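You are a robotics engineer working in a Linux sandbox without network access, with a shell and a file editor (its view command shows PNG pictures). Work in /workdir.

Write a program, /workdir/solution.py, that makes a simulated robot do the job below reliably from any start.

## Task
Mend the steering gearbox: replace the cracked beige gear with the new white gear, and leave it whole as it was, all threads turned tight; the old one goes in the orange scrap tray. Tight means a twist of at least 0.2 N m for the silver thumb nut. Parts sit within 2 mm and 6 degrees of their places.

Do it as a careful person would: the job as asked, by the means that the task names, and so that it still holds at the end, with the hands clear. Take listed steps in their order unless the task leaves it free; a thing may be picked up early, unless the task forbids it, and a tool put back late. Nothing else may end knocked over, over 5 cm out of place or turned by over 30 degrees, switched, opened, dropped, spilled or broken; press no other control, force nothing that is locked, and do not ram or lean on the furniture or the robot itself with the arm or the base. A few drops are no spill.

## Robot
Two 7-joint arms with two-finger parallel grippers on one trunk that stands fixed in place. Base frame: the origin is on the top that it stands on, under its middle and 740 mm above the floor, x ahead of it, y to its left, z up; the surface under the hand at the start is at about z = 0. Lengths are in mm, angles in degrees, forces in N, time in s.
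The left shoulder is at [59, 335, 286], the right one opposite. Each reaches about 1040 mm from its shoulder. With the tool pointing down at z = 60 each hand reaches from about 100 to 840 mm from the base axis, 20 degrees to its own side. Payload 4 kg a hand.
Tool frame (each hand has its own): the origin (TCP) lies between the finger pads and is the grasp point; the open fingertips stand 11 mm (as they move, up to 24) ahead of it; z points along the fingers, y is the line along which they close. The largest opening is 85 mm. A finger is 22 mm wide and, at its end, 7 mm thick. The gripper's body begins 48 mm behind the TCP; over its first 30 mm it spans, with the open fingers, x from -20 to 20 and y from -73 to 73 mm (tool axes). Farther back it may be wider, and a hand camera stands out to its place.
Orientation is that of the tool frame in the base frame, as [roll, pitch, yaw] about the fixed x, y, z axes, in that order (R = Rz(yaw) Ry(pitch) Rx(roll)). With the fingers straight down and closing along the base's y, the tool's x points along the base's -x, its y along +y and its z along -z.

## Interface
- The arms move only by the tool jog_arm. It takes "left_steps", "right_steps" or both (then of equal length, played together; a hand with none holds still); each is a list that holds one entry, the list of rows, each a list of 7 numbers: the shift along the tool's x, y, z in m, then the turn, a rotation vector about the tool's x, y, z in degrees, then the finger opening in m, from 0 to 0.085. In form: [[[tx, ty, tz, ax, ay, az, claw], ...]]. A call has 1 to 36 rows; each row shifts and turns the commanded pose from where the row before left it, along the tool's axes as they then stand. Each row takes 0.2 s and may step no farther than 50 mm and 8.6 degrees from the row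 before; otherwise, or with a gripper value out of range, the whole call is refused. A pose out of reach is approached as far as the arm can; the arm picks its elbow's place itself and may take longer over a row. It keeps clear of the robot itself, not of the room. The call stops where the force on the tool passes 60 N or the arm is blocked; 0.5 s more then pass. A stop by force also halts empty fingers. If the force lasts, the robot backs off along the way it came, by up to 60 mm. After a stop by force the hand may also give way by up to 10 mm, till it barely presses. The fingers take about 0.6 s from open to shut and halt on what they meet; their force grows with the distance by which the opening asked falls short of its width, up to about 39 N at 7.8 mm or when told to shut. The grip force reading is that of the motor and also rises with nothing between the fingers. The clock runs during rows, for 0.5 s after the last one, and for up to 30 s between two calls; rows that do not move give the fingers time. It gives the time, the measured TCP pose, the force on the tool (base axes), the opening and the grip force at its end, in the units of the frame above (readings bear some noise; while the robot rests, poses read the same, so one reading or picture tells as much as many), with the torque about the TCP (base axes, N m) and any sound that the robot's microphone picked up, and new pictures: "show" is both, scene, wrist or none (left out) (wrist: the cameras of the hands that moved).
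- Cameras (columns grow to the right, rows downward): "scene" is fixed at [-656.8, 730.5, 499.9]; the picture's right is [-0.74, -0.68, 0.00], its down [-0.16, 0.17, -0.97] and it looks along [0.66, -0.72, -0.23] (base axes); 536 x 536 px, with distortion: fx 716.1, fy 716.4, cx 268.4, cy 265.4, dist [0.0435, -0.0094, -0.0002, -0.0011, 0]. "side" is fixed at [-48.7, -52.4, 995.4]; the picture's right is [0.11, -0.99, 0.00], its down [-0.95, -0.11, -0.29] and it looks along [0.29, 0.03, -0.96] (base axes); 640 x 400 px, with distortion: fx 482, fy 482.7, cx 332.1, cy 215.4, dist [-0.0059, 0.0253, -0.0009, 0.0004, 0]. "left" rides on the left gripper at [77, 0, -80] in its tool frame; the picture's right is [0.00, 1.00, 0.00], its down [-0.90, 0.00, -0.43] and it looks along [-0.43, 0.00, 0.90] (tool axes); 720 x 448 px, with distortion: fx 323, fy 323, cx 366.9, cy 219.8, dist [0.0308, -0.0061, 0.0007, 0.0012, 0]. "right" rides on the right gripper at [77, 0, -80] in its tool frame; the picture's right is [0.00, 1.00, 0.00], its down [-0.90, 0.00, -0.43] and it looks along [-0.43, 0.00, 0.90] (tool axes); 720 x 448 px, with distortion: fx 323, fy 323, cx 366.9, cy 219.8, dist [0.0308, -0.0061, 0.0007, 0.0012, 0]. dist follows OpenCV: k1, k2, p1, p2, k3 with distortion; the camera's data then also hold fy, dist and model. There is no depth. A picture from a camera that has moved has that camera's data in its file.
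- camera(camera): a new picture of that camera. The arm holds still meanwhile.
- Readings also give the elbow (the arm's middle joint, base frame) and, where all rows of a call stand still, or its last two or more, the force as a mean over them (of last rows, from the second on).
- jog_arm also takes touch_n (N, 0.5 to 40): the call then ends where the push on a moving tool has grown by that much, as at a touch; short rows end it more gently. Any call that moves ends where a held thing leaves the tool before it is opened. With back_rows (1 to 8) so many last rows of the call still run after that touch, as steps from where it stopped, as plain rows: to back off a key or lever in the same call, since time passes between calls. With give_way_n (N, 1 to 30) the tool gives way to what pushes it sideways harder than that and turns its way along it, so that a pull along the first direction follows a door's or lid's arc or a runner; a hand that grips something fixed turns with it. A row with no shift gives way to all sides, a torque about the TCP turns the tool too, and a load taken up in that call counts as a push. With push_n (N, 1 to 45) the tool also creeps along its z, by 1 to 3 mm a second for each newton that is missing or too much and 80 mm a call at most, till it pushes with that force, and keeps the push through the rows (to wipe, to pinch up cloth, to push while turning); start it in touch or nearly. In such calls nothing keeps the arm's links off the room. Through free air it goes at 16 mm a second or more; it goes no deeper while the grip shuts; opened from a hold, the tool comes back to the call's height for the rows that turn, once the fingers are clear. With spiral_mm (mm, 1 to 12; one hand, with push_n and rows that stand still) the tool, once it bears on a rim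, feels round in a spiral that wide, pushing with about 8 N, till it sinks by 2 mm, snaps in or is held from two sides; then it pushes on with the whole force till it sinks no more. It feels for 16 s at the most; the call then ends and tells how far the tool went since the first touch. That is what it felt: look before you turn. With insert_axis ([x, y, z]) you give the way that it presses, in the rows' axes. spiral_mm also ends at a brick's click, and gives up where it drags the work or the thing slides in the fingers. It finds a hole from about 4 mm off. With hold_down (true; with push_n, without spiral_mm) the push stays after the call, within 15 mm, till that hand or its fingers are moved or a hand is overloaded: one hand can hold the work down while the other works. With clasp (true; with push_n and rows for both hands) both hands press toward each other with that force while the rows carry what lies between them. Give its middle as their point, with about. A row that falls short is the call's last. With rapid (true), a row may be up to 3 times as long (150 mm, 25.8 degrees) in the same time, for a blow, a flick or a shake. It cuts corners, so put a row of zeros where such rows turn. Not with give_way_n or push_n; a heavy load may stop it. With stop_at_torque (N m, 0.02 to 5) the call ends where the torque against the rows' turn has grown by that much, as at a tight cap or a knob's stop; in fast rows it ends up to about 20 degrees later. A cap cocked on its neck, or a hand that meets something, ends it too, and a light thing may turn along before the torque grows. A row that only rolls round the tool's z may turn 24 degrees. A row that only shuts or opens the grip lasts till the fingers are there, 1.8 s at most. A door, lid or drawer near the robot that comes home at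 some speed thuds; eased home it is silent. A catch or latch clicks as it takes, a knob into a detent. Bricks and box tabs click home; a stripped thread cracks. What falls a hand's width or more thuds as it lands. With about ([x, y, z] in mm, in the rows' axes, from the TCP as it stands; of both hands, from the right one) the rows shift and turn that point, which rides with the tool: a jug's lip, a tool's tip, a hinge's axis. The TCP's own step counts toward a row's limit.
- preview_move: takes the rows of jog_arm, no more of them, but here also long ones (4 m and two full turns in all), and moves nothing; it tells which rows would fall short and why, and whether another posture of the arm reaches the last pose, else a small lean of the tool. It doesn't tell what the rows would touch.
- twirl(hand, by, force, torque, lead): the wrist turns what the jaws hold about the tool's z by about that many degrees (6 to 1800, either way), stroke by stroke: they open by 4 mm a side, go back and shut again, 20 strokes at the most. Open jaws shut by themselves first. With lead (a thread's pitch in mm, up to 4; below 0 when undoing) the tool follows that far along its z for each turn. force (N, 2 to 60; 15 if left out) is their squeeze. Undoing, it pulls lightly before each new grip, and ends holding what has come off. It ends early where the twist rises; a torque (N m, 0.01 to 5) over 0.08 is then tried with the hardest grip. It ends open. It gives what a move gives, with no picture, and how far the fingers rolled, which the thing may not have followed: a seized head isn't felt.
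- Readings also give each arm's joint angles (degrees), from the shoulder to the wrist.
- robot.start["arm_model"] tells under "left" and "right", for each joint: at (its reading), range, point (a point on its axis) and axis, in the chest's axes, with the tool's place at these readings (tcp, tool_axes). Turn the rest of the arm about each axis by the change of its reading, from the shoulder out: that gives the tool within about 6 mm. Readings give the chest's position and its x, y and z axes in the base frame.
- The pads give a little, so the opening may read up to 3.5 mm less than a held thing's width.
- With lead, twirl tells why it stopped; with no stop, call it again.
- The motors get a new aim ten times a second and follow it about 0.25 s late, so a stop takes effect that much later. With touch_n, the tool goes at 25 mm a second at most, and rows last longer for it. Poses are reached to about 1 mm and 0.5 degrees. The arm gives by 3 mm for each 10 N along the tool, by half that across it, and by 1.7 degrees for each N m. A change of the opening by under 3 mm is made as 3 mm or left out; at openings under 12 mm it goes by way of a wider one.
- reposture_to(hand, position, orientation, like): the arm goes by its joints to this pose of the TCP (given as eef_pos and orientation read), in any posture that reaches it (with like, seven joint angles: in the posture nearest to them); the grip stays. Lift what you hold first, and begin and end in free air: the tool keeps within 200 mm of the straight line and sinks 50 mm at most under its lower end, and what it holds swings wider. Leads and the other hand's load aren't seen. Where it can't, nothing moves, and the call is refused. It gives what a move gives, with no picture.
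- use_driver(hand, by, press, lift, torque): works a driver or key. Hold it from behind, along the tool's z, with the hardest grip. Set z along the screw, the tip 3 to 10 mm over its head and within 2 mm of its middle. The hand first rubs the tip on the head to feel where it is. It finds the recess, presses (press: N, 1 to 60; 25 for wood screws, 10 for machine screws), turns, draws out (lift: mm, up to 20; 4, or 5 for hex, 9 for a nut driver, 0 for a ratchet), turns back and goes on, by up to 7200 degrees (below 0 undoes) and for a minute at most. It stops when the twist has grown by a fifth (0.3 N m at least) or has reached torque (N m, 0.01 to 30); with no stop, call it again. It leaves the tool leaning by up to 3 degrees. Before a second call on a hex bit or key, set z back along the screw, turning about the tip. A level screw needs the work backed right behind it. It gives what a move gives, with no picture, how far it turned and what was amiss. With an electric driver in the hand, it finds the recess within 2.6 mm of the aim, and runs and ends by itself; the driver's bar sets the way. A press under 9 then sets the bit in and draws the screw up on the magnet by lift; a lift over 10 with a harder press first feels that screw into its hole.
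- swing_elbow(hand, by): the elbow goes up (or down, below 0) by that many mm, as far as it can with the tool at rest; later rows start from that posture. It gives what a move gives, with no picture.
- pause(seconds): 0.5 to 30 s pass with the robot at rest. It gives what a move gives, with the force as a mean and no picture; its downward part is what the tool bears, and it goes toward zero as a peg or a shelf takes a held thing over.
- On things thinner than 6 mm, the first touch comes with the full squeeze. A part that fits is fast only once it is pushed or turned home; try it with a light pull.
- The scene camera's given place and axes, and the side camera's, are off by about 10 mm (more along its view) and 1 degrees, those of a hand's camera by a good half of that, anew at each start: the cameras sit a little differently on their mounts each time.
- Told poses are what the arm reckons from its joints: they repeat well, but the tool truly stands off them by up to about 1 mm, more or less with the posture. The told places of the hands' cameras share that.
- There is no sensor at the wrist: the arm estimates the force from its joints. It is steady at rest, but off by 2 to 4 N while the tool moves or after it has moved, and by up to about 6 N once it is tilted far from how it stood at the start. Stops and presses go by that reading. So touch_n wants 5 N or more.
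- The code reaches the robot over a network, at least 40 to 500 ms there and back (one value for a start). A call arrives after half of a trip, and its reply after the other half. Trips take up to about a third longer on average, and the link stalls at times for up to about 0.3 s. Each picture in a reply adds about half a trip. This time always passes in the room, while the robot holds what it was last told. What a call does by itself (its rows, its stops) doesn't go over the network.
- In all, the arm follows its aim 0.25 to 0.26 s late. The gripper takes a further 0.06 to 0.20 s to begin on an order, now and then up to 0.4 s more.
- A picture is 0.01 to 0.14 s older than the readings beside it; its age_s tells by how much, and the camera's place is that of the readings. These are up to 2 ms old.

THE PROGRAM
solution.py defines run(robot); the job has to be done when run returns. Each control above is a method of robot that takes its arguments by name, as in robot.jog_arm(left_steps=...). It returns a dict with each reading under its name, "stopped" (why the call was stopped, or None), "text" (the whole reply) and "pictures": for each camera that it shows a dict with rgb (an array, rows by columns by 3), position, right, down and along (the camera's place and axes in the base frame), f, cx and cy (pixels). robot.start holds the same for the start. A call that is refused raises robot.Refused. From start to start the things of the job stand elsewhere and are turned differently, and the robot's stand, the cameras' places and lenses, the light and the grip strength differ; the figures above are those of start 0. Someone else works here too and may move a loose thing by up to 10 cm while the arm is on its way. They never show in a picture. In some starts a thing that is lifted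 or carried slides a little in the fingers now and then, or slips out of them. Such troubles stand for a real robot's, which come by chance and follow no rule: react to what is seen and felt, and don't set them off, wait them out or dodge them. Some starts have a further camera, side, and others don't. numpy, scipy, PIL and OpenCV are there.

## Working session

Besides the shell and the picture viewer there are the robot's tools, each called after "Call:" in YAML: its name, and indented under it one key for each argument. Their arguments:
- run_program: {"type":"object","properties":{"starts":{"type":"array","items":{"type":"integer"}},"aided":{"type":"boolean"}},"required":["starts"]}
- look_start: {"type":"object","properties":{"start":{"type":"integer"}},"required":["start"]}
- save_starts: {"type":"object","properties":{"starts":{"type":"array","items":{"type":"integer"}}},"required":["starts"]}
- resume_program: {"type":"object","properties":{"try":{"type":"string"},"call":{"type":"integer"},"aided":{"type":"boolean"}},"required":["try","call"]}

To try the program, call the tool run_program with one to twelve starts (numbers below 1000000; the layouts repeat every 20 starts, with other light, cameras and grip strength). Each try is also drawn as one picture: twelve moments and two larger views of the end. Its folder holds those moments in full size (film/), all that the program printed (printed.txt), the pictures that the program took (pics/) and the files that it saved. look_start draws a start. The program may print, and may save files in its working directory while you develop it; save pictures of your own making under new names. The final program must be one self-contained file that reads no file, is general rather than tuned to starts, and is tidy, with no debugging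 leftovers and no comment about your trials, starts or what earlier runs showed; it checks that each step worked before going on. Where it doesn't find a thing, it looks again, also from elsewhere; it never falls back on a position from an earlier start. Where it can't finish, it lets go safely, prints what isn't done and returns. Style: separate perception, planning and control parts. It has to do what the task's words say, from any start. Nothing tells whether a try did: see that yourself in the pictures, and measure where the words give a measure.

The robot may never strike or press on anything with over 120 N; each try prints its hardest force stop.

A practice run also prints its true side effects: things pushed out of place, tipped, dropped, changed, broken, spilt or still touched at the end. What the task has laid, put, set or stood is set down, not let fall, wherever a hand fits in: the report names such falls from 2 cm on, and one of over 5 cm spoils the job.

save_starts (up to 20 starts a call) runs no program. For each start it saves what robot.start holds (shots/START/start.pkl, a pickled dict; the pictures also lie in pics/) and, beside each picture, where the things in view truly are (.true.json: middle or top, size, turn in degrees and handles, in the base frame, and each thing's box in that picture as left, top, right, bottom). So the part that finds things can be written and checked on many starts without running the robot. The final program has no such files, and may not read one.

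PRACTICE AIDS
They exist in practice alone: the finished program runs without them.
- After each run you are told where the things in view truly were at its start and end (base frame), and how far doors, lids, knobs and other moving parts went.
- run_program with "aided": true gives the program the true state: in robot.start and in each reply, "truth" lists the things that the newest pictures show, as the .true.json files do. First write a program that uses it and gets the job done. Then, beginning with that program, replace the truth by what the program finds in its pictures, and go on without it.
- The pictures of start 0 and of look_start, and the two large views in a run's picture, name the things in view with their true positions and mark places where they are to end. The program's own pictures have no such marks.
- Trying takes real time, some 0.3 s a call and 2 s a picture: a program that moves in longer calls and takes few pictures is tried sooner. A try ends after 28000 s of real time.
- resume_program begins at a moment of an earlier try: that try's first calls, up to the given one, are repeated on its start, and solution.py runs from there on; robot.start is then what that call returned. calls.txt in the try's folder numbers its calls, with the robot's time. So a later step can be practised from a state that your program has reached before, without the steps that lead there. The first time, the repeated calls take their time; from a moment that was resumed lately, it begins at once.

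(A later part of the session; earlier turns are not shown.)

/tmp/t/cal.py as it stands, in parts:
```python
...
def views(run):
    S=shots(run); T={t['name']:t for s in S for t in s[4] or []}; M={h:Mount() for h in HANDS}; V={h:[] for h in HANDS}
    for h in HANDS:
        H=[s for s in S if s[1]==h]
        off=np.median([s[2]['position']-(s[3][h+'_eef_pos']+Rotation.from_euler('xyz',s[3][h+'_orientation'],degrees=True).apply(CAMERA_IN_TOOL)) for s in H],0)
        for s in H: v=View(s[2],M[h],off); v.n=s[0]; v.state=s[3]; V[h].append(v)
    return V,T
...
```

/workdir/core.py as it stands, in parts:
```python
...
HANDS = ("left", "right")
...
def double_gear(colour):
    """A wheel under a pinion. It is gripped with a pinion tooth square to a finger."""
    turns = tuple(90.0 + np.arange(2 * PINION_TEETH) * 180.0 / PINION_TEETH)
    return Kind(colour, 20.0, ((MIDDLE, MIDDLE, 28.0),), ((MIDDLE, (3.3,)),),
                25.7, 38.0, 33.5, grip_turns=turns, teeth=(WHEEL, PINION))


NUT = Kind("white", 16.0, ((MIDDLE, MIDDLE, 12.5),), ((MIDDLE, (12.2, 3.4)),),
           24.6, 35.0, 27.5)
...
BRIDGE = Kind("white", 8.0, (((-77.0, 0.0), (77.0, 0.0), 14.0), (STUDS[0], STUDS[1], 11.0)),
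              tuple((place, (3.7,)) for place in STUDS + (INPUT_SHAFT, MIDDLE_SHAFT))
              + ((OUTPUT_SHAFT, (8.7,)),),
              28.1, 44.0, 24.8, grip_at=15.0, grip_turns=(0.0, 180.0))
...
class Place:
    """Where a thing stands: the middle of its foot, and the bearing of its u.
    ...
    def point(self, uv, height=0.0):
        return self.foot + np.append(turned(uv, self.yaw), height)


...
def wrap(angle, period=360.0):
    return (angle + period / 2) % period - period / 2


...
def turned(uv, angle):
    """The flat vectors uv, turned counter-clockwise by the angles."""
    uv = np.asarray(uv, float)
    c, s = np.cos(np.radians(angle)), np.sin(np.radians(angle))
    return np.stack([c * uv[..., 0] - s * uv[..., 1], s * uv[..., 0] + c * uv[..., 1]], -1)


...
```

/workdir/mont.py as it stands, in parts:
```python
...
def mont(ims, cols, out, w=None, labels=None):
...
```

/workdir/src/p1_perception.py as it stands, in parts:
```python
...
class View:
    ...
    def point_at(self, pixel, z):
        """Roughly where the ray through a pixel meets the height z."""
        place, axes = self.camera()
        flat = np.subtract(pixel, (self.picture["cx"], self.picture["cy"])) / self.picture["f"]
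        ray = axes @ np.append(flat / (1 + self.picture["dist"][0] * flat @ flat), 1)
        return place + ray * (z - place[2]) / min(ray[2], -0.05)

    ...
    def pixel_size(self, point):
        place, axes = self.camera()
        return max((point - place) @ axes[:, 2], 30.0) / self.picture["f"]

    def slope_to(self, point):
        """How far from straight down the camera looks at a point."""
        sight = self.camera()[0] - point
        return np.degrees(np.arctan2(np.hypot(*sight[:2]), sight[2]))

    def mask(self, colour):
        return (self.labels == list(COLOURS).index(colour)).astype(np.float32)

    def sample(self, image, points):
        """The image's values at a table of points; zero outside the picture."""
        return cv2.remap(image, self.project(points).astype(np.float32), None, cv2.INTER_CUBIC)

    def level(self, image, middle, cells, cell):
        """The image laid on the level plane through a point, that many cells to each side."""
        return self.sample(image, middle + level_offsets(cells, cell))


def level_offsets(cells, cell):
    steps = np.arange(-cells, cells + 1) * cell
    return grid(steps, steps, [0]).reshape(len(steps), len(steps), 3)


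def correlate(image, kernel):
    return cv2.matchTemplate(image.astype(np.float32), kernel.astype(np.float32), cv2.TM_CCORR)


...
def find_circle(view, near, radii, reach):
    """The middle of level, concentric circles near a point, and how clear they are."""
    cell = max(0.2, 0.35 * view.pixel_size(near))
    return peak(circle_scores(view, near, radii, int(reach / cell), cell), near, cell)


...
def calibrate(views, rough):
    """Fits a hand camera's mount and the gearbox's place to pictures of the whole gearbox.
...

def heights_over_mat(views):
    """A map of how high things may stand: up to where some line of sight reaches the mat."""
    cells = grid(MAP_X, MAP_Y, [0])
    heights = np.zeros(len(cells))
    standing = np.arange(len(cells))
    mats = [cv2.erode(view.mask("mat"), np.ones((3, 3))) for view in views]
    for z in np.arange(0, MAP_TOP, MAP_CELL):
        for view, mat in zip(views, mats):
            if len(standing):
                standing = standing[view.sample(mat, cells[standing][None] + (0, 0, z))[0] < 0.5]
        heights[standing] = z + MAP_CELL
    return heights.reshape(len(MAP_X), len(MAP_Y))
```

```bash
cd /workdir/src && python3 - <<'E'
s=open('p1_perception.py').read()
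a=s.index("def heights_over_mat")
s=s[:a]+'''def outline_distance(kind, uv):
    """How far points (u, v) lie outside a part's outline."""
    gaps = []
    for a, b, radius in kind.outline:
        along, offset = np.subtract(b, a), uv - np.array(a)
        share = np.clip(offset @ along / max(along @ along, 1e-9), 0, 1)
        gaps.append(np.linalg.norm(offset - share[..., None] * along, axis=-1) - radius)
    return np.min(gaps, axis=0)


def spot_part(view, kind, near, reach):
    """Patches with a part's colour and outline that lie on the mat, as (score, place)."""
    cell = 2.5 if kind is BRIDGE else 1.5
    rim, cells = int((kind.radius + 14) / cell), int(reach / cell)
    face = np.array([*near[:2], kind.height if kind is NUT else 8.0])
    own, mat = (view.level(view.mask(c), face, cells + rim, cell) for c in (kind.colour, "mat"))
    yaws = np.arange(0, 360, 4.0) if kind is BRIDGE else np.zeros(1)
    scores = []
    for yaw in yaws:
        gap = outline_distance(kind, turned(level_offsets(rim, cell)[..., :2], -yaw))
        inside, around = (m / m.sum() for m in (gap < -2, (gap > 3) & (gap < 12)))
        scores.append(correlate(own, inside - around) * np.minimum(1, 0.3 + correlate(mat, around)))
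    best_yaw, scores = np.argmax(scores, axis=0), np.max(scores, axis=0)
    tops = np.argwhere((scores > 0.25) & (scores == ndimage.maximum_filter(scores, 15)))
    spots = [(scores[i, j], Place(np.append(face[:2] + (np.array([i, j]) - cells) * cell, 0),
                                  yaws[best_yaw[i, j]])) for i, j in tops]
    return sorted(spots, key=lambda spot: -spot[0])[:6]


def teeth_phase(view, foot, ring):
    """The bearing of one tooth in a ring, and how plainly the ring shows, up to 1."""
    number, radius, height = ring
    angles = np.arange(0, 360, 0.75)
    spokes = turned(np.outer(radius + np.linspace(-0.8, 0.8, 5), (1, 0))[:, None], angles)
    points = foot + np.concatenate([spokes, np.full((5, len(angles), 1), height)], -1)
    return view.sample(view.rgb, points).mean(0), angles


def measure_part(view, kind, guess, reach):
    """A part's exact place near a guess, from the circles on its top, as (score, place)."""
    uv = np.array([place for place, _ in kind.marks])
    found = [find_circle(view, guess.point(place, kind.height), radii, reach) for place, radii in kind.marks]
    points, scores = np.array([p[:2] for p, _ in found]), np.array([s for _, s in found])
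    return scores[0], Place(np.append(points[0], guess.foot[2]), guess.yaw)


'''+s[a:]
open('p1_perception.py','w').write(s)
E
cd /workdir; cat src/p0_model.py src/p1_perception.py src/p2_planning.py src/p3_control.py > core.py; cat > /tmp/t/wh.py <<'E'
from cal import *
from mont import mont
ims=[]
for r in sys.argv[1:]:
    V,T=views(r); b=T['silver bridge plate']['centre']; w=T['new white gear']; print('==',r,w['centre'],w['yaw'])
    for h in HANDS:
        C=[v for v in V[h] if v.n>13][:4]
        if C: calibrate(C,Place(np.array([*b[:2],0.]),90))
        K=double_gear('white')
        for v in V[h]:
            t=time.time(); S=spot_part(v,K,v.point_at((360,200),0),450); o=''
            for s,p in S[:3]:
                d=np.hypot(*(p.foot-w['centre'])[:2]); o+=f' [{s:.2f} d{d:.1f}]'
                if d<8:
                    c,q=measure_part(v,K,p,5); o+=f' circ {c:.2f} {np.round((q.foot-w["centre"])[:2],1)} px{v.pixel_size(q.foot):.2f} sl{v.slope_to(q.foot):.0f}'
                    for ring in K.teeth:
                        x,a=teeth_phase(v,q.foot,ring); x=x[:,[0,2]].sum(1); H=((x-x.mean())*np.exp(1j*np.radians(a*ring[0]))).mean(); o+=f' n{ring[0]} {abs(H)*1.414/x.std():.2f} {wrap(np.degrees(np.angle(H))/ring[0]-w["yaw"],360/ring[0]):.1f}'
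                    if v.pixel_size(q.foot)<0.65: ims.append(v.level(v.rgb,q.foot+(0,0,20),160,0.25).clip(0,255).astype(np.uint8)[...,::-1].copy())
            print(h,v.n,o,round(time.time()-t,2))
mont(ims,5,'/workdir/v/a.png')
E
cd /tmp/t; python3 wh.py 007_start3 007_start18 007_start9 007_start11 2>&1 | sed 's/np.float64//g; s/array//g'
```

```text
== 007_start3 [256.0, 215.0, 10.0] -92.0
left 0  [0.40 d164.4] [0.39 d298.2] [0.33 d647.8] 0.1
left 2  [1.00 d3.2] circ 0.90 [1.1 1.6] px1.66 sl37 n26 0.81 -6.8 n11 0.19 0.9 [0.33 d224.5] [0.32 d299.2] 0.08
left 6  [1.00 d2.8] circ 0.89 [0.3 0.3] px1.66 sl29 n26 0.83 -6.9 n11 0.20 -1.0 [0.58 d206.3] [0.51 d244.5] 0.08
left 8  [1.01 d8.4] [0.57 d451.8] [0.50 d518.1] 0.08
left 16  [0.87 d2.8] circ 0.87 [-1.3  0.2] px1.07 sl32 n26 0.91 6.8 n11 0.37 -0.1 [0.46 d126.2] [0.45 d203.9] 0.08
left 18  [1.00 d0.9] circ 0.87 [-0.6  0.2] px1.25 sl28 n26 0.93 6.9 n11 0.42 -0.2 [0.62 d83.7] [0.47 d147.7] 0.08
left 20  [1.00 d0.3] circ 0.86 [-0.4  0.5] px0.84 sl21 n26 0.92 6.9 n11 0.50 -0.2 [0.51 d98.9] [0.39 d242.5] 0.09
left 22  [0.54 d252.9] [0.51 d171.2] [0.41 d248.3] 0.08
left 24  [0.98 d1.2] circ 0.87 [-0.  -0.1] px0.67 sl30 n26 0.89 -6.9 n11 0.33 -0.1 [0.45 d108.7] [0.45 d171.3] 0.08
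right 0  [1.00 d5.9] circ 0.90 [-6.   0.5] px1.17 sl25 n26 0.83 -6.2 n11 0.43 1.3 [0.37 d326.3] [0.30 d597.4] 0.08
right 4  [0.64 d719.4] [0.43 d361.6] [0.39 d402.7] 0.08
right 10  [1.00 d5.1] circ 0.92 [-4.9 -2.1] px1.62 sl43 n26 0.86 -6.1 n11 0.24 1.3 [0.56 d427.0] [0.51 d552.3] 0.08
right 12  [0.40 d791.2] [0.35 d611.0] [0.29 d340.7] 0.09
right 31  [0.98 d3.8] circ 0.89 [-2.1  2. ] px0.81 sl23 n26 0.91 -6.2 n11 0.48 0.3 [0.54 d108.4] [0.41 d233.2] 0.09
right 33  [0.52 d8.7] [0.48 d174.1] [0.46 d327.5] 0.08
right 35  [0.84 d3.7] circ 0.88 [-2.4  2.8] px0.83 sl23 n26 0.88 -6.2 n11 0.54 0.9 [0.60 d258.8] [0.48 d249.7] 0.08
right 37  [0.90 d3.5] circ 0.88 [-3.5  2.3] px1.13 sl30 n26 0.92 -6.1 n11 0.39 1.4 [0.42 d320.5] [0.41 d58.2] 0.08
right 39  [0.94 d2.1] circ 0.88 [-0.6  0.6] px0.63 sl28 n26 0.84 -6.1 n11 0.24 1.2 [0.38 d204.1] [0.31 d291.9] 0.09
== 007_start18 [264.0, -81.0, 10.0] 173.0
left 0  [0.54 d76.4] [0.40 d306.1] [0.34 d102.1] 0.07
left 2  [0.36 d467.1] [0.29 d1015.4] [0.29 d437.0] 0.07
left 6  [1.00 d2.3] circ 0.92 [0.5 0.2] px1.58 sl35 n26 0.88 -6.4 n11 0.33 0.9 [0.42 d293.2] [0.36 d256.8] 0.08
left 8  [0.31 d486.0] [0.29 d477.5] 0.07
left 16  [1.00 d2.7] circ 0.90 [-1.5 -0.5] px0.80 sl36 n26 0.88 -6.6 n11 0.40 0.6 [0.64 d177.5] [0.60 d389.7] 0.07
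left 18  [1.00 d2.2] circ 0.92 [-1.1  1.5] px1.28 sl37 n26 0.89 -6.6 n11 0.38 0.1 [0.59 d140.7] [0.49 d295.8] 0.08
left 20  [0.79 d1.5] circ 0.22 [-1.4 -4.7] px1.05 sl44 n26 0.11 -5.5 n11 0.15 4.3 [0.60 d98.5] [0.56 d261.5] 0.07
left 22  [0.60 d383.8] [0.44 d152.9] [0.40 d447.4] 0.07
left 24  [0.96 d1.1] circ 0.90 [-0.1  0.3] px0.60 sl23 n26 0.88 -6.5 n11 0.51 0.6 [0.50 d338.2] 0.08
right 0  [0.54 d113.0] [0.52 d16.7] [0.48 d83.3] 0.07
right 4  [1.00 d3.0] circ 0.88 [-2.9  0.9] px1.65 sl46 n26 0.73 -6.9 n11 0.22 -0.0 [0.55 d463.8] [0.51 d285.9] 0.07
right 10  [1.00 d0.9] circ 0.89 [-0.2 -0.6] px1.64 sl29 n26 0.82 6.8 n11 0.21 0.2 [0.57 d384.2] [0.53 d262.5] 0.07
right 12  [0.46 d119.6] [0.39 d764.6] [0.35 d190.7] 0.07
right 31  [1.00 d3.4] circ 0.87 [-1.1 -0.5] px1.20 sl45 n26 0.59 6.9 n11 0.44 -0.6 [0.62 d125.9] [0.53 d80.0] 0.07
right 33  [1.00 d2.5] circ 0.89 [-1.4  0.2] px1.32 sl40 n26 0.89 6.7 n11 0.29 -0.2 [0.57 d111.3] [0.45 d300.2] 0.08
right 35  [0.58 d138.1] [0.57 d377.3] [0.43 d321.9] 0.07
right 37  [0.56 d379.4] [0.55 d170.1] [0.52 d280.6] 0.07
right 39  [0.98 d0.7] circ 0.85 [ 0.4 -0. ] px0.66 sl23 n26 0.91 -6.9 n11 0.40 -0.7 [0.41 d296.8] [0.30 d292.2] 0.08
== 007_start9 [93.0, 14.0, 10.0] 3.0
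left 0  [0.34 d247.6] [0.29 d238.6] [0.28 d382.5] 0.08
left 2  [0.39 d466.0] [0.37 d338.9] [0.36 d445.5] 0.08
left 6  [0.49 d88.5] [0.48 d220.7] [0.47 d299.3] 0.08
left 8  [0.56 d526.7] [0.40 d328.3] [0.33 d342.0] 0.08
left 16  [0.63 d211.5] [0.48 d132.5] [0.48 d205.5] 0.09
left 18  [0.99 d1.8] circ 0.89 [-0.7  0.9] px1.09 sl21 n26 0.84 6.5 n11 0.53 -0.3 [0.57 d132.7] [0.55 d192.1] 0.1
left 20  [0.97 d2.0] circ 0.91 [-0.3  1.2] px1.00 sl29 n26 0.88 6.4 n11 0.59 -0.1 [0.63 d112.5] [0.52 d169.7] 0.08
left 22  [0.98 d1.8] circ 0.90 [-0.6  1.8] px1.07 sl27 n26 0.82 6.5 n11 0.55 -1.0 [0.55 d184.8] [0.51 d74.2] 0.09
left 24  [0.50 d2.7] circ 0.89 [-0.7  0.8] px0.64 sl6 n26 0.68 6.6 n11 0.54 -0.5 [0.34 d70.3] [0.28 d112.8] 0.09
right 0  [0.40 d377.2] [0.39 d787.3] [0.34 d353.5] 0.08
right 4  [0.58 d587.6] [0.49 d62.7] [0.38 d741.0] 0.08
right 10  [0.60 d88.0] [0.54 d339.9] [0.53 d314.5] 0.07
right 12  [0.33 d370.0] [0.31 d354.9] [0.30 d370.8] 0.08
== 007_start11 [-2.0, 232.0, 10.0] -89.0
left 0  [0.40 d371.9] [0.32 d727.8] 0.07
left 2  [0.39 d515.9] [0.37 d143.9] [0.37 d373.5] 0.07
left 6  [1.01 d2.6] circ 0.87 [0.5 0.7] px1.96 sl49 n26 0.66 6.7 n11 0.41 -1.3 [0.51 d120.3] [0.48 d650.4] 0.07
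left 8  [0.93 d4.9] circ 0.90 [-1.4  0.8] px1.92 sl47 n26 0.66 6.5 n11 0.40 0.6 [0.33 d126.9] [0.32 d352.4] 0.07
left 16  [0.64 d244.8] [0.43 d161.2] [0.37 d259.2] 0.07
left 18  [1.00 d1.8] circ 0.91 [-0.2 -1. ] px1.25 sl40 n26 0.91 6.7 n11 0.38 0.4 [0.58 d213.3] [0.55 d135.8] 0.07
left 20  [1.00 d4.0] circ 0.88 [-0.  -0.1] px1.18 sl46 n26 0.88 6.7 n11 0.44 1.9 [0.61 d101.3] [0.59 d183.6] 0.07
left 22  [1.00 d0.3] circ 0.91 [-1.   0.8] px1.00 sl40 n26 0.92 6.8 n11 0.36 -0.5 [0.51 d127.1] [0.51 d98.0] 0.07
right 0  [0.34 d445.2] [0.28 d787.2] [0.27 d881.8] 0.08
right 4  [0.61 d806.5] [0.40 d577.2] [0.34 d562.8] 0.08
right 10  [0.69 d593.8] [0.46 d533.4] [0.40 d572.2] 0.08
right 12  [0.35 d590.9] [0.31 d527.2] [0.30 d595.8] 0.08
right 28  [1.00 d4.6] circ 0.88 [2.8 1.3] px1.19 sl46 n26 0.86 6.0 n11 0.41 0.5 [0.63 d103.2] [0.55 d182.9] 0.08
right 30  [1.00 d4.1] circ 0.91 [2.2 2.5] px1.06 sl36 n26 0.92 6.1 n11 0.36 -1.0 [0.49 d136.2] [0.46 d96.6] 0.08
right 32  [0.45 d227.7] [0.40 d652.9] [0.36 d258.0] 0.07
right 34  [0.62 d235.6] [0.49 d106.8] [0.43 d373.1] 0.08
right 36  [0.99 d2.5] circ 0.87 [-0.6  0.2] px0.63 sl30 n26 0.89 6.1 n11 0.55 -0.7 [0.47 d363.3] [0.41 d88.3] 0.11
```

View /workdir/v/a.png

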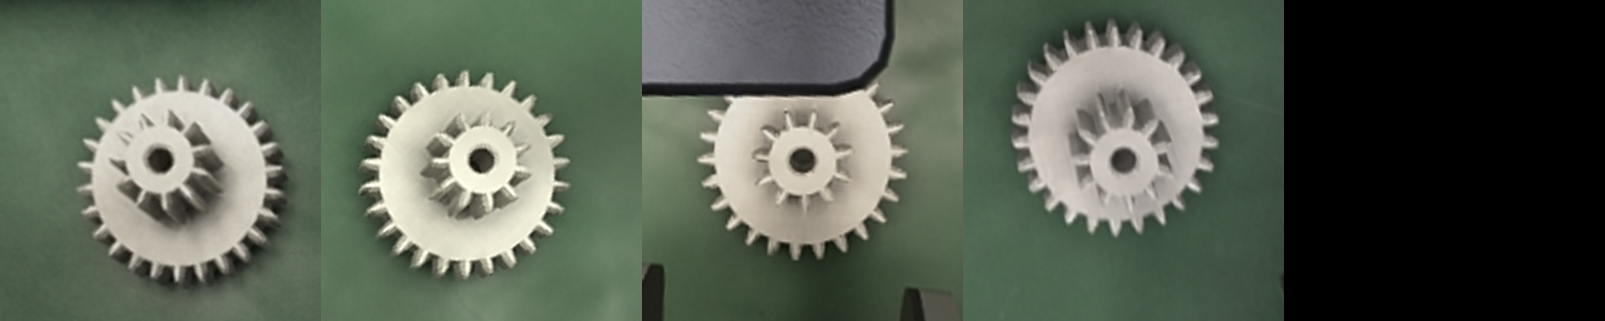

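```bash
cd /workdir; wc -l src/*.py; cat src/p0_model.py
```

```text
   45 src/dev_collect.py
   23 src/dev_rec.py
  150 src/p0_model.py
  263 src/p1_perception.py
  381 src/p2_planning.py
  136 src/p3_control.py
  998 total
"""Mend the steering gearbox.

The thumb nuts, the bridge plate and the red and blue gears come off and are laid on the
mat, the cracked gear goes in the scrap tray, and the gearbox is built up again round the
new gear.

Lengths are in mm and angles in degrees, in the base frame. A hand's pose is the vector
[x, y, z, heading, lean]: heading is the bearing of the tool's x (the camera's side), and
lean tilts the fingers from straight down toward that side, about their closing line.
"""
from dataclasses import dataclass, field

import cv2
import numpy as np
from scipy import ndimage, optimize
from scipy.spatial.transform import Rotation


# ======================================================================================
# The robot and the parts
# ======================================================================================

HANDS = ("left", "right")
SIDE = {"left": 1, "right": -1}
SHOULDER = {hand: np.array([60.0, 330.0 * SIDE[hand], 286.0]) for hand in HANDS}
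UPPER_ARM, FOREARM, WRIST_TO_TCP = 421.0, 314.0, 310.0
CAMERA_IN_TOOL = np.array([77.0, 0.0, -80.0])
WIDE_OPEN = 85.0

# Along (u) and across (v) the gearbox, from the middle of the bridge; +u is its T end.
STUDS = ((77.0, 32.0), (77.0, -32.0), (-79.0, 0.0))
INPUT_SHAFT, MIDDLE_SHAFT, OUTPUT_SHAFT = (35.65, 0.0), (-1.7, 0.0), (-39.0, 0.0)
STUD_TOP = 112.0
WHEEL_TEETH, PINION_TEETH = 26, 11
THREAD_PITCH, THREAD_TURNS = 1.0, 6.0
TRAY_SIZE, TRAY_RIM, TRAY_FLOOR = (140.0, 110.0), 30.0, 4.0


@dataclass(frozen=True)
class Kind:
    """The shape of a part, what marks it in a picture, and how it is gripped."""
    colour: str
    height: float
    outline: tuple          # strokes (from, to, radius) that cover it, seen from above
    marks: tuple            # circles (place, radii) on its top face
    width: float            # between the fingers
    opening: float          # of the fingers on their way to it
    grip_height: float      # of the TCP over its foot
    grip_at: float = 0.0    # of the TCP along its u
    grip_turns: tuple = ()  # headings, from its yaw, with a firm grip; any, if empty
    teeth: tuple = ()       # rings (number, radius, height) of teeth

    @property
    def radius(self):
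        return max(np.hypot(*end) + r for a, b, r in self.outline for end in (a, b))


MIDDLE = (0.0, 0.0)
WHEEL, PINION = (WHEEL_TEETH, 26.0, 8.0), (PINION_TEETH, 11.3, 20.0)


def double_gear(colour):
    """A wheel under a pinion. It is gripped with a pinion tooth square to a finger."""
    turns = tuple(90.0 + np.arange(2 * PINION_TEETH) * 180.0 / PINION_TEETH)
    return Kind(colour, 20.0, ((MIDDLE, MIDDLE, 28.0),), ((MIDDLE, (3.3,)),),
                25.7, 38.0, 33.5, grip_turns=turns, teeth=(WHEEL, PINION))


NUT = Kind("white", 16.0, ((MIDDLE, MIDDLE, 12.5),), ((MIDDLE, (12.2, 3.4)),),
           24.6, 35.0, 27.5)
OUTPUT_GEAR = Kind("red", 34.0, ((MIDDLE, MIDDLE, 28.0),), ((MIDDLE, (7.5, 3.3)),),
                   16.1, 30.0, 41.0, teeth=(WHEEL,))
BRIDGE = Kind("white", 8.0, (((-77.0, 0.0), (77.0, 0.0), 14.0), (STUDS[0], STUDS[1], 11.0)),
              tuple((place, (3.7,)) for place in STUDS + (INPUT_SHAFT, MIDDLE_SHAFT))
              + ((OUTPUT_SHAFT, (8.7,)),),
              28.1, 44.0, 24.8, grip_at=15.0, grip_turns=(0.0, 180.0))


@dataclass
class Place:
    """Where a thing stands: the middle of its foot, and the bearing of its u.

    A gear's u passes through a gap of its wheel and a tooth of its pinion."""
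    foot: np.ndarray
    yaw: float = 0.0

    def point(self, uv, height=0.0):
        return self.foot + np.append(turned(uv, self.yaw), height)


@dataclass(eq=False)
class Part:
    name: str
    kind: Kind
    seat_uv: tuple          # its place in the gearbox
    seat_height: float
    seated: bool = True
    place: Place = None     # where it was last seen or put, when out of the gearbox
    seat_yaw: float = 0.0   # from the gearbox's u

    def seat(self, gearbox):
        return Place(gearbox.point(self.seat_uv, self.seat_height), gearbox.yaw + self.seat_yaw)


class Trouble(Exception):
    """A step did not work out."""


def wrap(angle, period=360.0):
    return (angle + period / 2) % period - period / 2


def bearing(vector):
    return np.degrees(np.arctan2(vector[..., 1], vector[..., 0]))


def turned(uv, angle):
    """The flat vectors uv, turned counter-clockwise by the angles."""
    uv = np.asarray(uv, float)
    c, s = np.cos(np.radians(angle)), np.sin(np.radians(angle))
    return np.stack([c * uv[..., 0] - s * uv[..., 1], s * uv[..., 0] + c * uv[..., 1]], -1)


def tool_axes(poses):
    """Rotation matrices of poses; their columns are the tool's x, y and z."""
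    heading, lean = np.radians(poses[..., 3]), np.radians(poses[..., 4:5])
    c, s, zero = np.cos(heading), np.sin(heading), np.zeros_like(heading)
    out, down = np.stack([c, s, zero], -1), np.stack([zero, zero, zero - 1], -1)
    return np.stack([np.cos(lean) * out - np.sin(lean) * down, np.stack([s, -c, zero], -1),
                     np.sin(lean) * out + np.cos(lean) * down], -1)


def backed_off(poses, distance, slant=0.0):
    """The poses, drawn back along the tool, or along a line that leans more by the slant."""
    poses = np.array(poses, float)
    poses[..., :3] -= distance * tool_axes(poses + (0, 0, 0, 0, slant))[..., 2]
    return poses


def at_height(poses, z):
    poses = np.array(poses, float)
    poses[..., 2] = z
    return poses


def grid(*axes):
    """Every combination of the values, one to a row."""
    return np.stack(np.meshgrid(*axes, indexing="ij"), -1).reshape(-1, len(axes)).astype(float)
```

```bash
cd /workdir; cat src/p1_perception.py
```

```text
# ======================================================================================
# Perception
# ======================================================================================

MAP_CELL, MAP_TOP = 10.0, 280.0
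MAP_X, MAP_Y = np.arange(-250, 751, MAP_CELL), np.arange(-800, 801, MAP_CELL)

# Greenness and warmth (log ratios of the channels), each less that of the mat.
COLOURS = {"mat": (0.0, 0.0), "white": (-0.21, 0.06), "beige": (-0.15, 0.47),
           "blue": (-0.32, -0.72), "red": (-0.62, 1.32), "orange": (-0.21, 1.2)}
NUT_TOP, HUB_TOP = 116.0, 110.0
LANDMARKS = (*((stud, NUT_TOP, NUT.marks[0][1]) for stud in STUDS),
             (OUTPUT_SHAFT, HUB_TOP, OUTPUT_GEAR.marks[0][1]))


def colour_labels(rgb):
    """For each pixel the number of its nearest colour in COLOURS, or -1 where it is dark."""
    red, green, blue = np.moveaxis(np.log(cv2.GaussianBlur(rgb, (0, 0), 0.8) + 6), -1, 0)
    traits = np.stack([green - (red + blue) / 2, red - blue, (red + blue) / 2], -1)
    mat = (traits[..., 0] > 0.12) & (green > red + 0.05) & (green > 3.5)
    traits -= np.median(traits[mat], axis=0) if mat.mean() > 0.02 else (0.22, 0.0, 4.55)
    misfit = [(2.5 * (traits[..., 0] - g)) ** 2 + (traits[..., 1] - w) ** 2
              for g, w in COLOURS.values()]
    labels = np.argmin(misfit, axis=0)
    floor = np.where(labels == list(COLOURS).index("white"), -0.4, -1.1)
    return np.where(traits[..., 2] > floor, labels, -1)


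class Mount:
    """How a camera sits off its given place: a shift and a turn in its own axes."""

    def __init__(self):
        self.error = np.zeros(6)


class View:
    """A picture, and the camera that took it."""

    def __init__(self, picture, mount, offset=0.0):
        self.picture, self.mount = picture, mount
        self.rgb = picture["rgb"].astype(np.float32)
        self.labels = colour_labels(self.rgb)
        self.given_place = np.array(picture["position"], float) - offset
        self.given_axes = Rotation.from_matrix(
            np.transpose([picture["right"], picture["down"], picture["along"]])).as_matrix()

    def camera(self, error=None):
        error = self.mount.error if error is None else error
        return (self.given_place + self.given_axes @ error[:3],
                self.given_axes @ Rotation.from_rotvec(error[3:], degrees=True).as_matrix())

    def project(self, points, error=None):
        place, axes = self.camera(error)
        q = (points - place) @ axes
        x, y = (np.clip(q[..., i] / np.maximum(q[..., 2], 1e-3), -1.6, 1.6) for i in (0, 1))
        k1, k2, p1, p2, k3 = self.picture["dist"]
        r = x * x + y * y
        grow = 1 + r * (k1 + r * (k2 + r * k3))
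        x, y = (x * grow + 2 * p1 * x * y + p2 * (r + 2 * x * x),
                y * grow + 2 * p2 * x * y + p1 * (r + 2 * y * y))
        return np.stack([self.picture["f"] * x + self.picture["cx"],
                         self.picture["fy"] * y + self.picture["cy"]], -1)

    def point_at(self, pixel, z):
        """Roughly where the ray through a pixel meets the height z."""
        place, axes = self.camera()
        flat = np.subtract(pixel, (self.picture["cx"], self.picture["cy"])) / self.picture["f"]
        ray = axes @ np.append(flat / (1 + self.picture["dist"][0] * flat @ flat), 1)
        return place + ray * (z - place[2]) / min(ray[2], -0.05)

    def shows(self, point, border=8):
        pixel = self.project(point)
        return np.all((pixel > border) & (pixel < np.subtract(self.rgb.shape[1::-1], border)), -1)

    def pixel_size(self, point):
        place, axes = self.camera()
        return max((point - place) @ axes[:, 2], 30.0) / self.picture["f"]

    def slope_to(self, point):
        """How far from straight down the camera looks at a point."""
        sight = self.camera()[0] - point
        return np.degrees(np.arctan2(np.hypot(*sight[:2]), sight[2]))

    def mask(self, colour):
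        return (self.labels == list(COLOURS).index(colour)).astype(np.float32)

    def sample(self, image, points):
        """The image's values at a table of points; zero outside the picture."""
        return cv2.remap(image, self.project(points).astype(np.float32), None, cv2.INTER_CUBIC)

    def level(self, image, middle, cells, cell):
        """The image laid on the level plane through a point, that many cells to each side."""
        return self.sample(image, middle + level_offsets(cells, cell))


def level_offsets(cells, cell):
    steps = np.arange(-cells, cells + 1) * cell
    return grid(steps, steps, [0]).reshape(len(steps), len(steps), 3)


def correlate(image, kernel):
    return cv2.matchTemplate(image.astype(np.float32), kernel.astype(np.float32), cv2.TM_CCORR)


def peak(scores, middle, cell):
    """The point with the best score, finer than a cell, and that score."""
    index = np.unravel_index(scores.argmax(), scores.shape)
    fine = np.array(index, float)
    for axis, line in enumerate((scores[:, index[1]], scores[index[0]])):
        if 0 < index[axis] < len(line) - 1:
            a, b, c = line[index[axis] - 1:index[axis] + 2]
            fine[axis] += (a - c) / (2 * (a + c - 2 * b) - 1e-9)
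    return middle + np.append((fine - len(scores) // 2) * cell, 0), scores[index]


def circle_scores(view, middle, radii, cells, cell):
    """For the points of a level square: how well edges follow circles round each, up to 1."""
    pixel = view.pixel_size(middle)
    rim = int((max(radii) + 1.5) / cell) + 1
    image = view.level(view.rgb, middle, cells + rim, cell)
    image = cv2.GaussianBlur(image, (0, 0), max(0.5, 0.5 * pixel / cell))
    dx, dy = (cv2.Sobel(image, cv2.CV_32F, *order) * pixel / cell / 8 for order in ((0, 1), (1, 0)))
    edges = ((dx + 1j * dy) ** 2).sum(-1)
    strength = np.sqrt(np.abs(edges)) + 1e-3
    edges /= strength * (strength + 12)
    offsets = level_offsets(rim, cell)
    distance, angle = np.linalg.norm(offsets, axis=-1), np.radians(2 * bearing(offsets))
    rings = [np.exp(-((distance - radius) / max(0.3, 0.7 * cell)) ** 2) for radius in radii]
    kernel = np.mean([ring / ring.sum() for ring in rings], axis=0)
    return correlate(edges.real, kernel * np.cos(angle)) + correlate(edges.imag, kernel * np.sin(angle))


def find_circle(view, near, radii, reach):
    """The middle of level, concentric circles near a point, and how clear they are."""
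    cell = max(0.2, 0.35 * view.pixel_size(near))
    return peak(circle_scores(view, near, radii, int(reach / cell), cell), near, cell)


def match_gearbox(view):
    """Finds the three nuts round a red hub, as (score, place); the place's height takes up
    what the camera is off along its view."""
    cell, reach, span = 1.5, 18, 84
    count, _, stats, middles = cv2.connectedComponentsWithStats(view.mask("red").astype(np.uint8))
    blobs = 1 + np.argsort(-stats[1:, cv2.CC_STAT_AREA])[:5]
    yaws = np.arange(0, 360, 1.5)
    spots = [*STUDS, MIDDLE, INPUT_SHAFT, OUTPUT_SHAFT]
    shifts = span + np.rint(turned(np.subtract(spots, OUTPUT_SHAFT), yaws[:, None]) / cell).astype(int)
    best = (0.0, None)
    for blob in blobs[stats[blobs, cv2.CC_STAT_AREA] >= 25]:
        for off in np.arange(-28, 29, 7):
            hub = view.point_at(middles[blob], NUT_TOP + off)
            if view.slope_to(hub) > 55:
                continue
            nuts = ndimage.maximum_filter(circle_scores(view, hub, (12.2,), span + reach, cell), 2)
            white, red = (0.25 * cv2.blur(view.level(view.mask(c), hub, span + reach, cell), (9, 9))
                          for c in ("white", "red"))
            size = 2 * reach + 1
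            scores = sum(np.lib.stride_tricks.sliding_window_view(layer, (size, size))[tuple(shifts[:, i].T)]
                         for i, layer in enumerate((nuts, nuts, nuts, white, white, 2 * red))) / 4
            yaw = scores.max(axis=(1, 2)).argmax()
            found, score = peak(scores[yaw], hub, cell)
            if score > best[0]:
                foot = Place(found, yaws[yaw]).point(np.negative(OUTPUT_SHAFT), -NUT_TOP)
                best = (score, Place(foot, yaws[yaw]))
    return best


def calibrate(views, rough):
    """Fits a hand camera's mount and the gearbox's place to pictures of the whole gearbox.
    Gives that place, or None where the pictures do not settle it."""
    mount = views[0].mount

    def landmark(values, number):
        uv, height, _ = LANDMARKS[number]
        return Place(np.append(values[6:8], 0), values[8]).point(uv, height)

    def misfit(values, sightings):
        errors = [view.project(landmark(values, n), values[:6]) - pixel for view, n, pixel in sightings]
        return np.concatenate([*errors, 0.3 * values[:6] / (8, 8, 15, 1, 1, 1)])

    sightings = []
    for view in views:
        score, place = match_gearbox(view)
        if (score > 0.35 and np.hypot(*(place.foot - rough.foot)[:2]) < 50
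                and abs(wrap(place.yaw - rough.yaw)) < 15):
            sightings += [(view, n, view.project(place.point(stud, NUT_TOP))) for n, stud in enumerate(STUDS)]
    values = np.array([*mount.error, *rough.foot[:2], rough.yaw])
    for tolerance, reach in ((2.0, 5.0), (0.5, 2.0), (0.4, None)):
        if len({view for view, _, _ in sightings}) < 3:
            return None
        fit = optimize.least_squares(misfit, values, args=(sightings,), loss="soft_l1", f_scale=tolerance)
        values = fit.x
        mount.error = values[:6]
        if reach:
            circles = [(view, n, *find_circle(view, landmark(values, n), radii, reach))
                       for view in views for n, (_, _, radii) in enumerate(LANDMARKS)
                       if view.shows(landmark(values, n), 25)]
            sightings = [(view, n, view.project(point)) for view, n, point, score in circles if score > 0.35]
    if (np.hypot(*fit.fun[:-6].reshape(-1, 2).T) < 1.5).sum() < 9:
        return None
    return Place(np.append(values[6:8], 0), values[8])


def outline_distance(kind, uv):
    """How far points (u, v) lie outside a part's outline."""
    gaps = []
    for a, b, radius in kind.outline:
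        along, offset = np.subtract(b, a), uv - np.array(a)
        share = np.clip(offset @ along / max(along @ along, 1e-9), 0, 1)
        gaps.append(np.linalg.norm(offset - share[..., None] * along, axis=-1) - radius)
    return np.min(gaps, axis=0)


def spot_part(view, kind, near, reach):
    """Patches with a part's colour and outline that lie on the mat, as (score, place)."""
    cell = 2.5 if kind is BRIDGE else 1.5
    rim, cells = int((kind.radius + 14) / cell), int(reach / cell)
    face = np.array([*near[:2], kind.height if kind is NUT else 8.0])
    own, mat = (view.level(view.mask(c), face, cells + rim, cell) for c in (kind.colour, "mat"))
    yaws = np.arange(0, 360, 4.0) if kind is BRIDGE else np.zeros(1)
    scores = []
    for yaw in yaws:
        gap = outline_distance(kind, turned(level_offsets(rim, cell)[..., :2], -yaw))
        inside, around = (m / m.sum() for m in (gap < -2, (gap > 3) & (gap < 12)))
        scores.append(correlate(own, inside - around) * np.minimum(1, 0.3 + correlate(mat, around)))
    best_yaw, scores = np.argmax(scores, axis=0), np.max(scores, axis=0)
    tops = np.argwhere((scores > 0.25) & (scores == ndimage.maximum_filter(scores, 15)))
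    spots = [(scores[i, j], Place(np.append(face[:2] + (np.array([i, j]) - cells) * cell, 0),
                                  yaws[best_yaw[i, j]])) for i, j in tops]
    return sorted(spots, key=lambda spot: -spot[0])[:6]


def teeth_phase(view, foot, ring):
    """The bearing of one tooth in a ring, and how plainly the ring shows, up to 1."""
    number, radius, height = ring
    angles = np.arange(0, 360, 0.75)
    spokes = turned(np.outer(radius + np.linspace(-0.8, 0.8, 5), (1, 0))[:, None], angles)
    points = foot + np.concatenate([spokes, np.full((5, len(angles), 1), height)], -1)
    return view.sample(view.rgb, points).mean(0), angles


def measure_part(view, kind, guess, reach):
    """A part's exact place near a guess, from the circles on its top, as (score, place)."""
    uv = np.array([place for place, _ in kind.marks])
    found = [find_circle(view, guess.point(place, kind.height), radii, reach) for place, radii in kind.marks]
    points, scores = np.array([p[:2] for p, _ in found]), np.array([s for _, s in found])
    return scores[0], Place(np.append(points[0], guess.foot[2]), guess.yaw)


def heights_over_mat(views):
    """A map of how high things may stand: up to where some line of sight reaches the mat."""
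    cells = grid(MAP_X, MAP_Y, [0])
    heights = np.zeros(len(cells))
    standing = np.arange(len(cells))
    mats = [cv2.erode(view.mask("mat"), np.ones((3, 3))) for view in views]
    for z in np.arange(0, MAP_TOP, MAP_CELL):
        for view, mat in zip(views, mats):
            if len(standing):
                standing = standing[view.sample(mat, cells[standing][None] + (0, 0, z))[0] < 0.5]
        heights[standing] = z + MAP_CELL
    return heights.reshape(len(MAP_X), len(MAP_Y))
```

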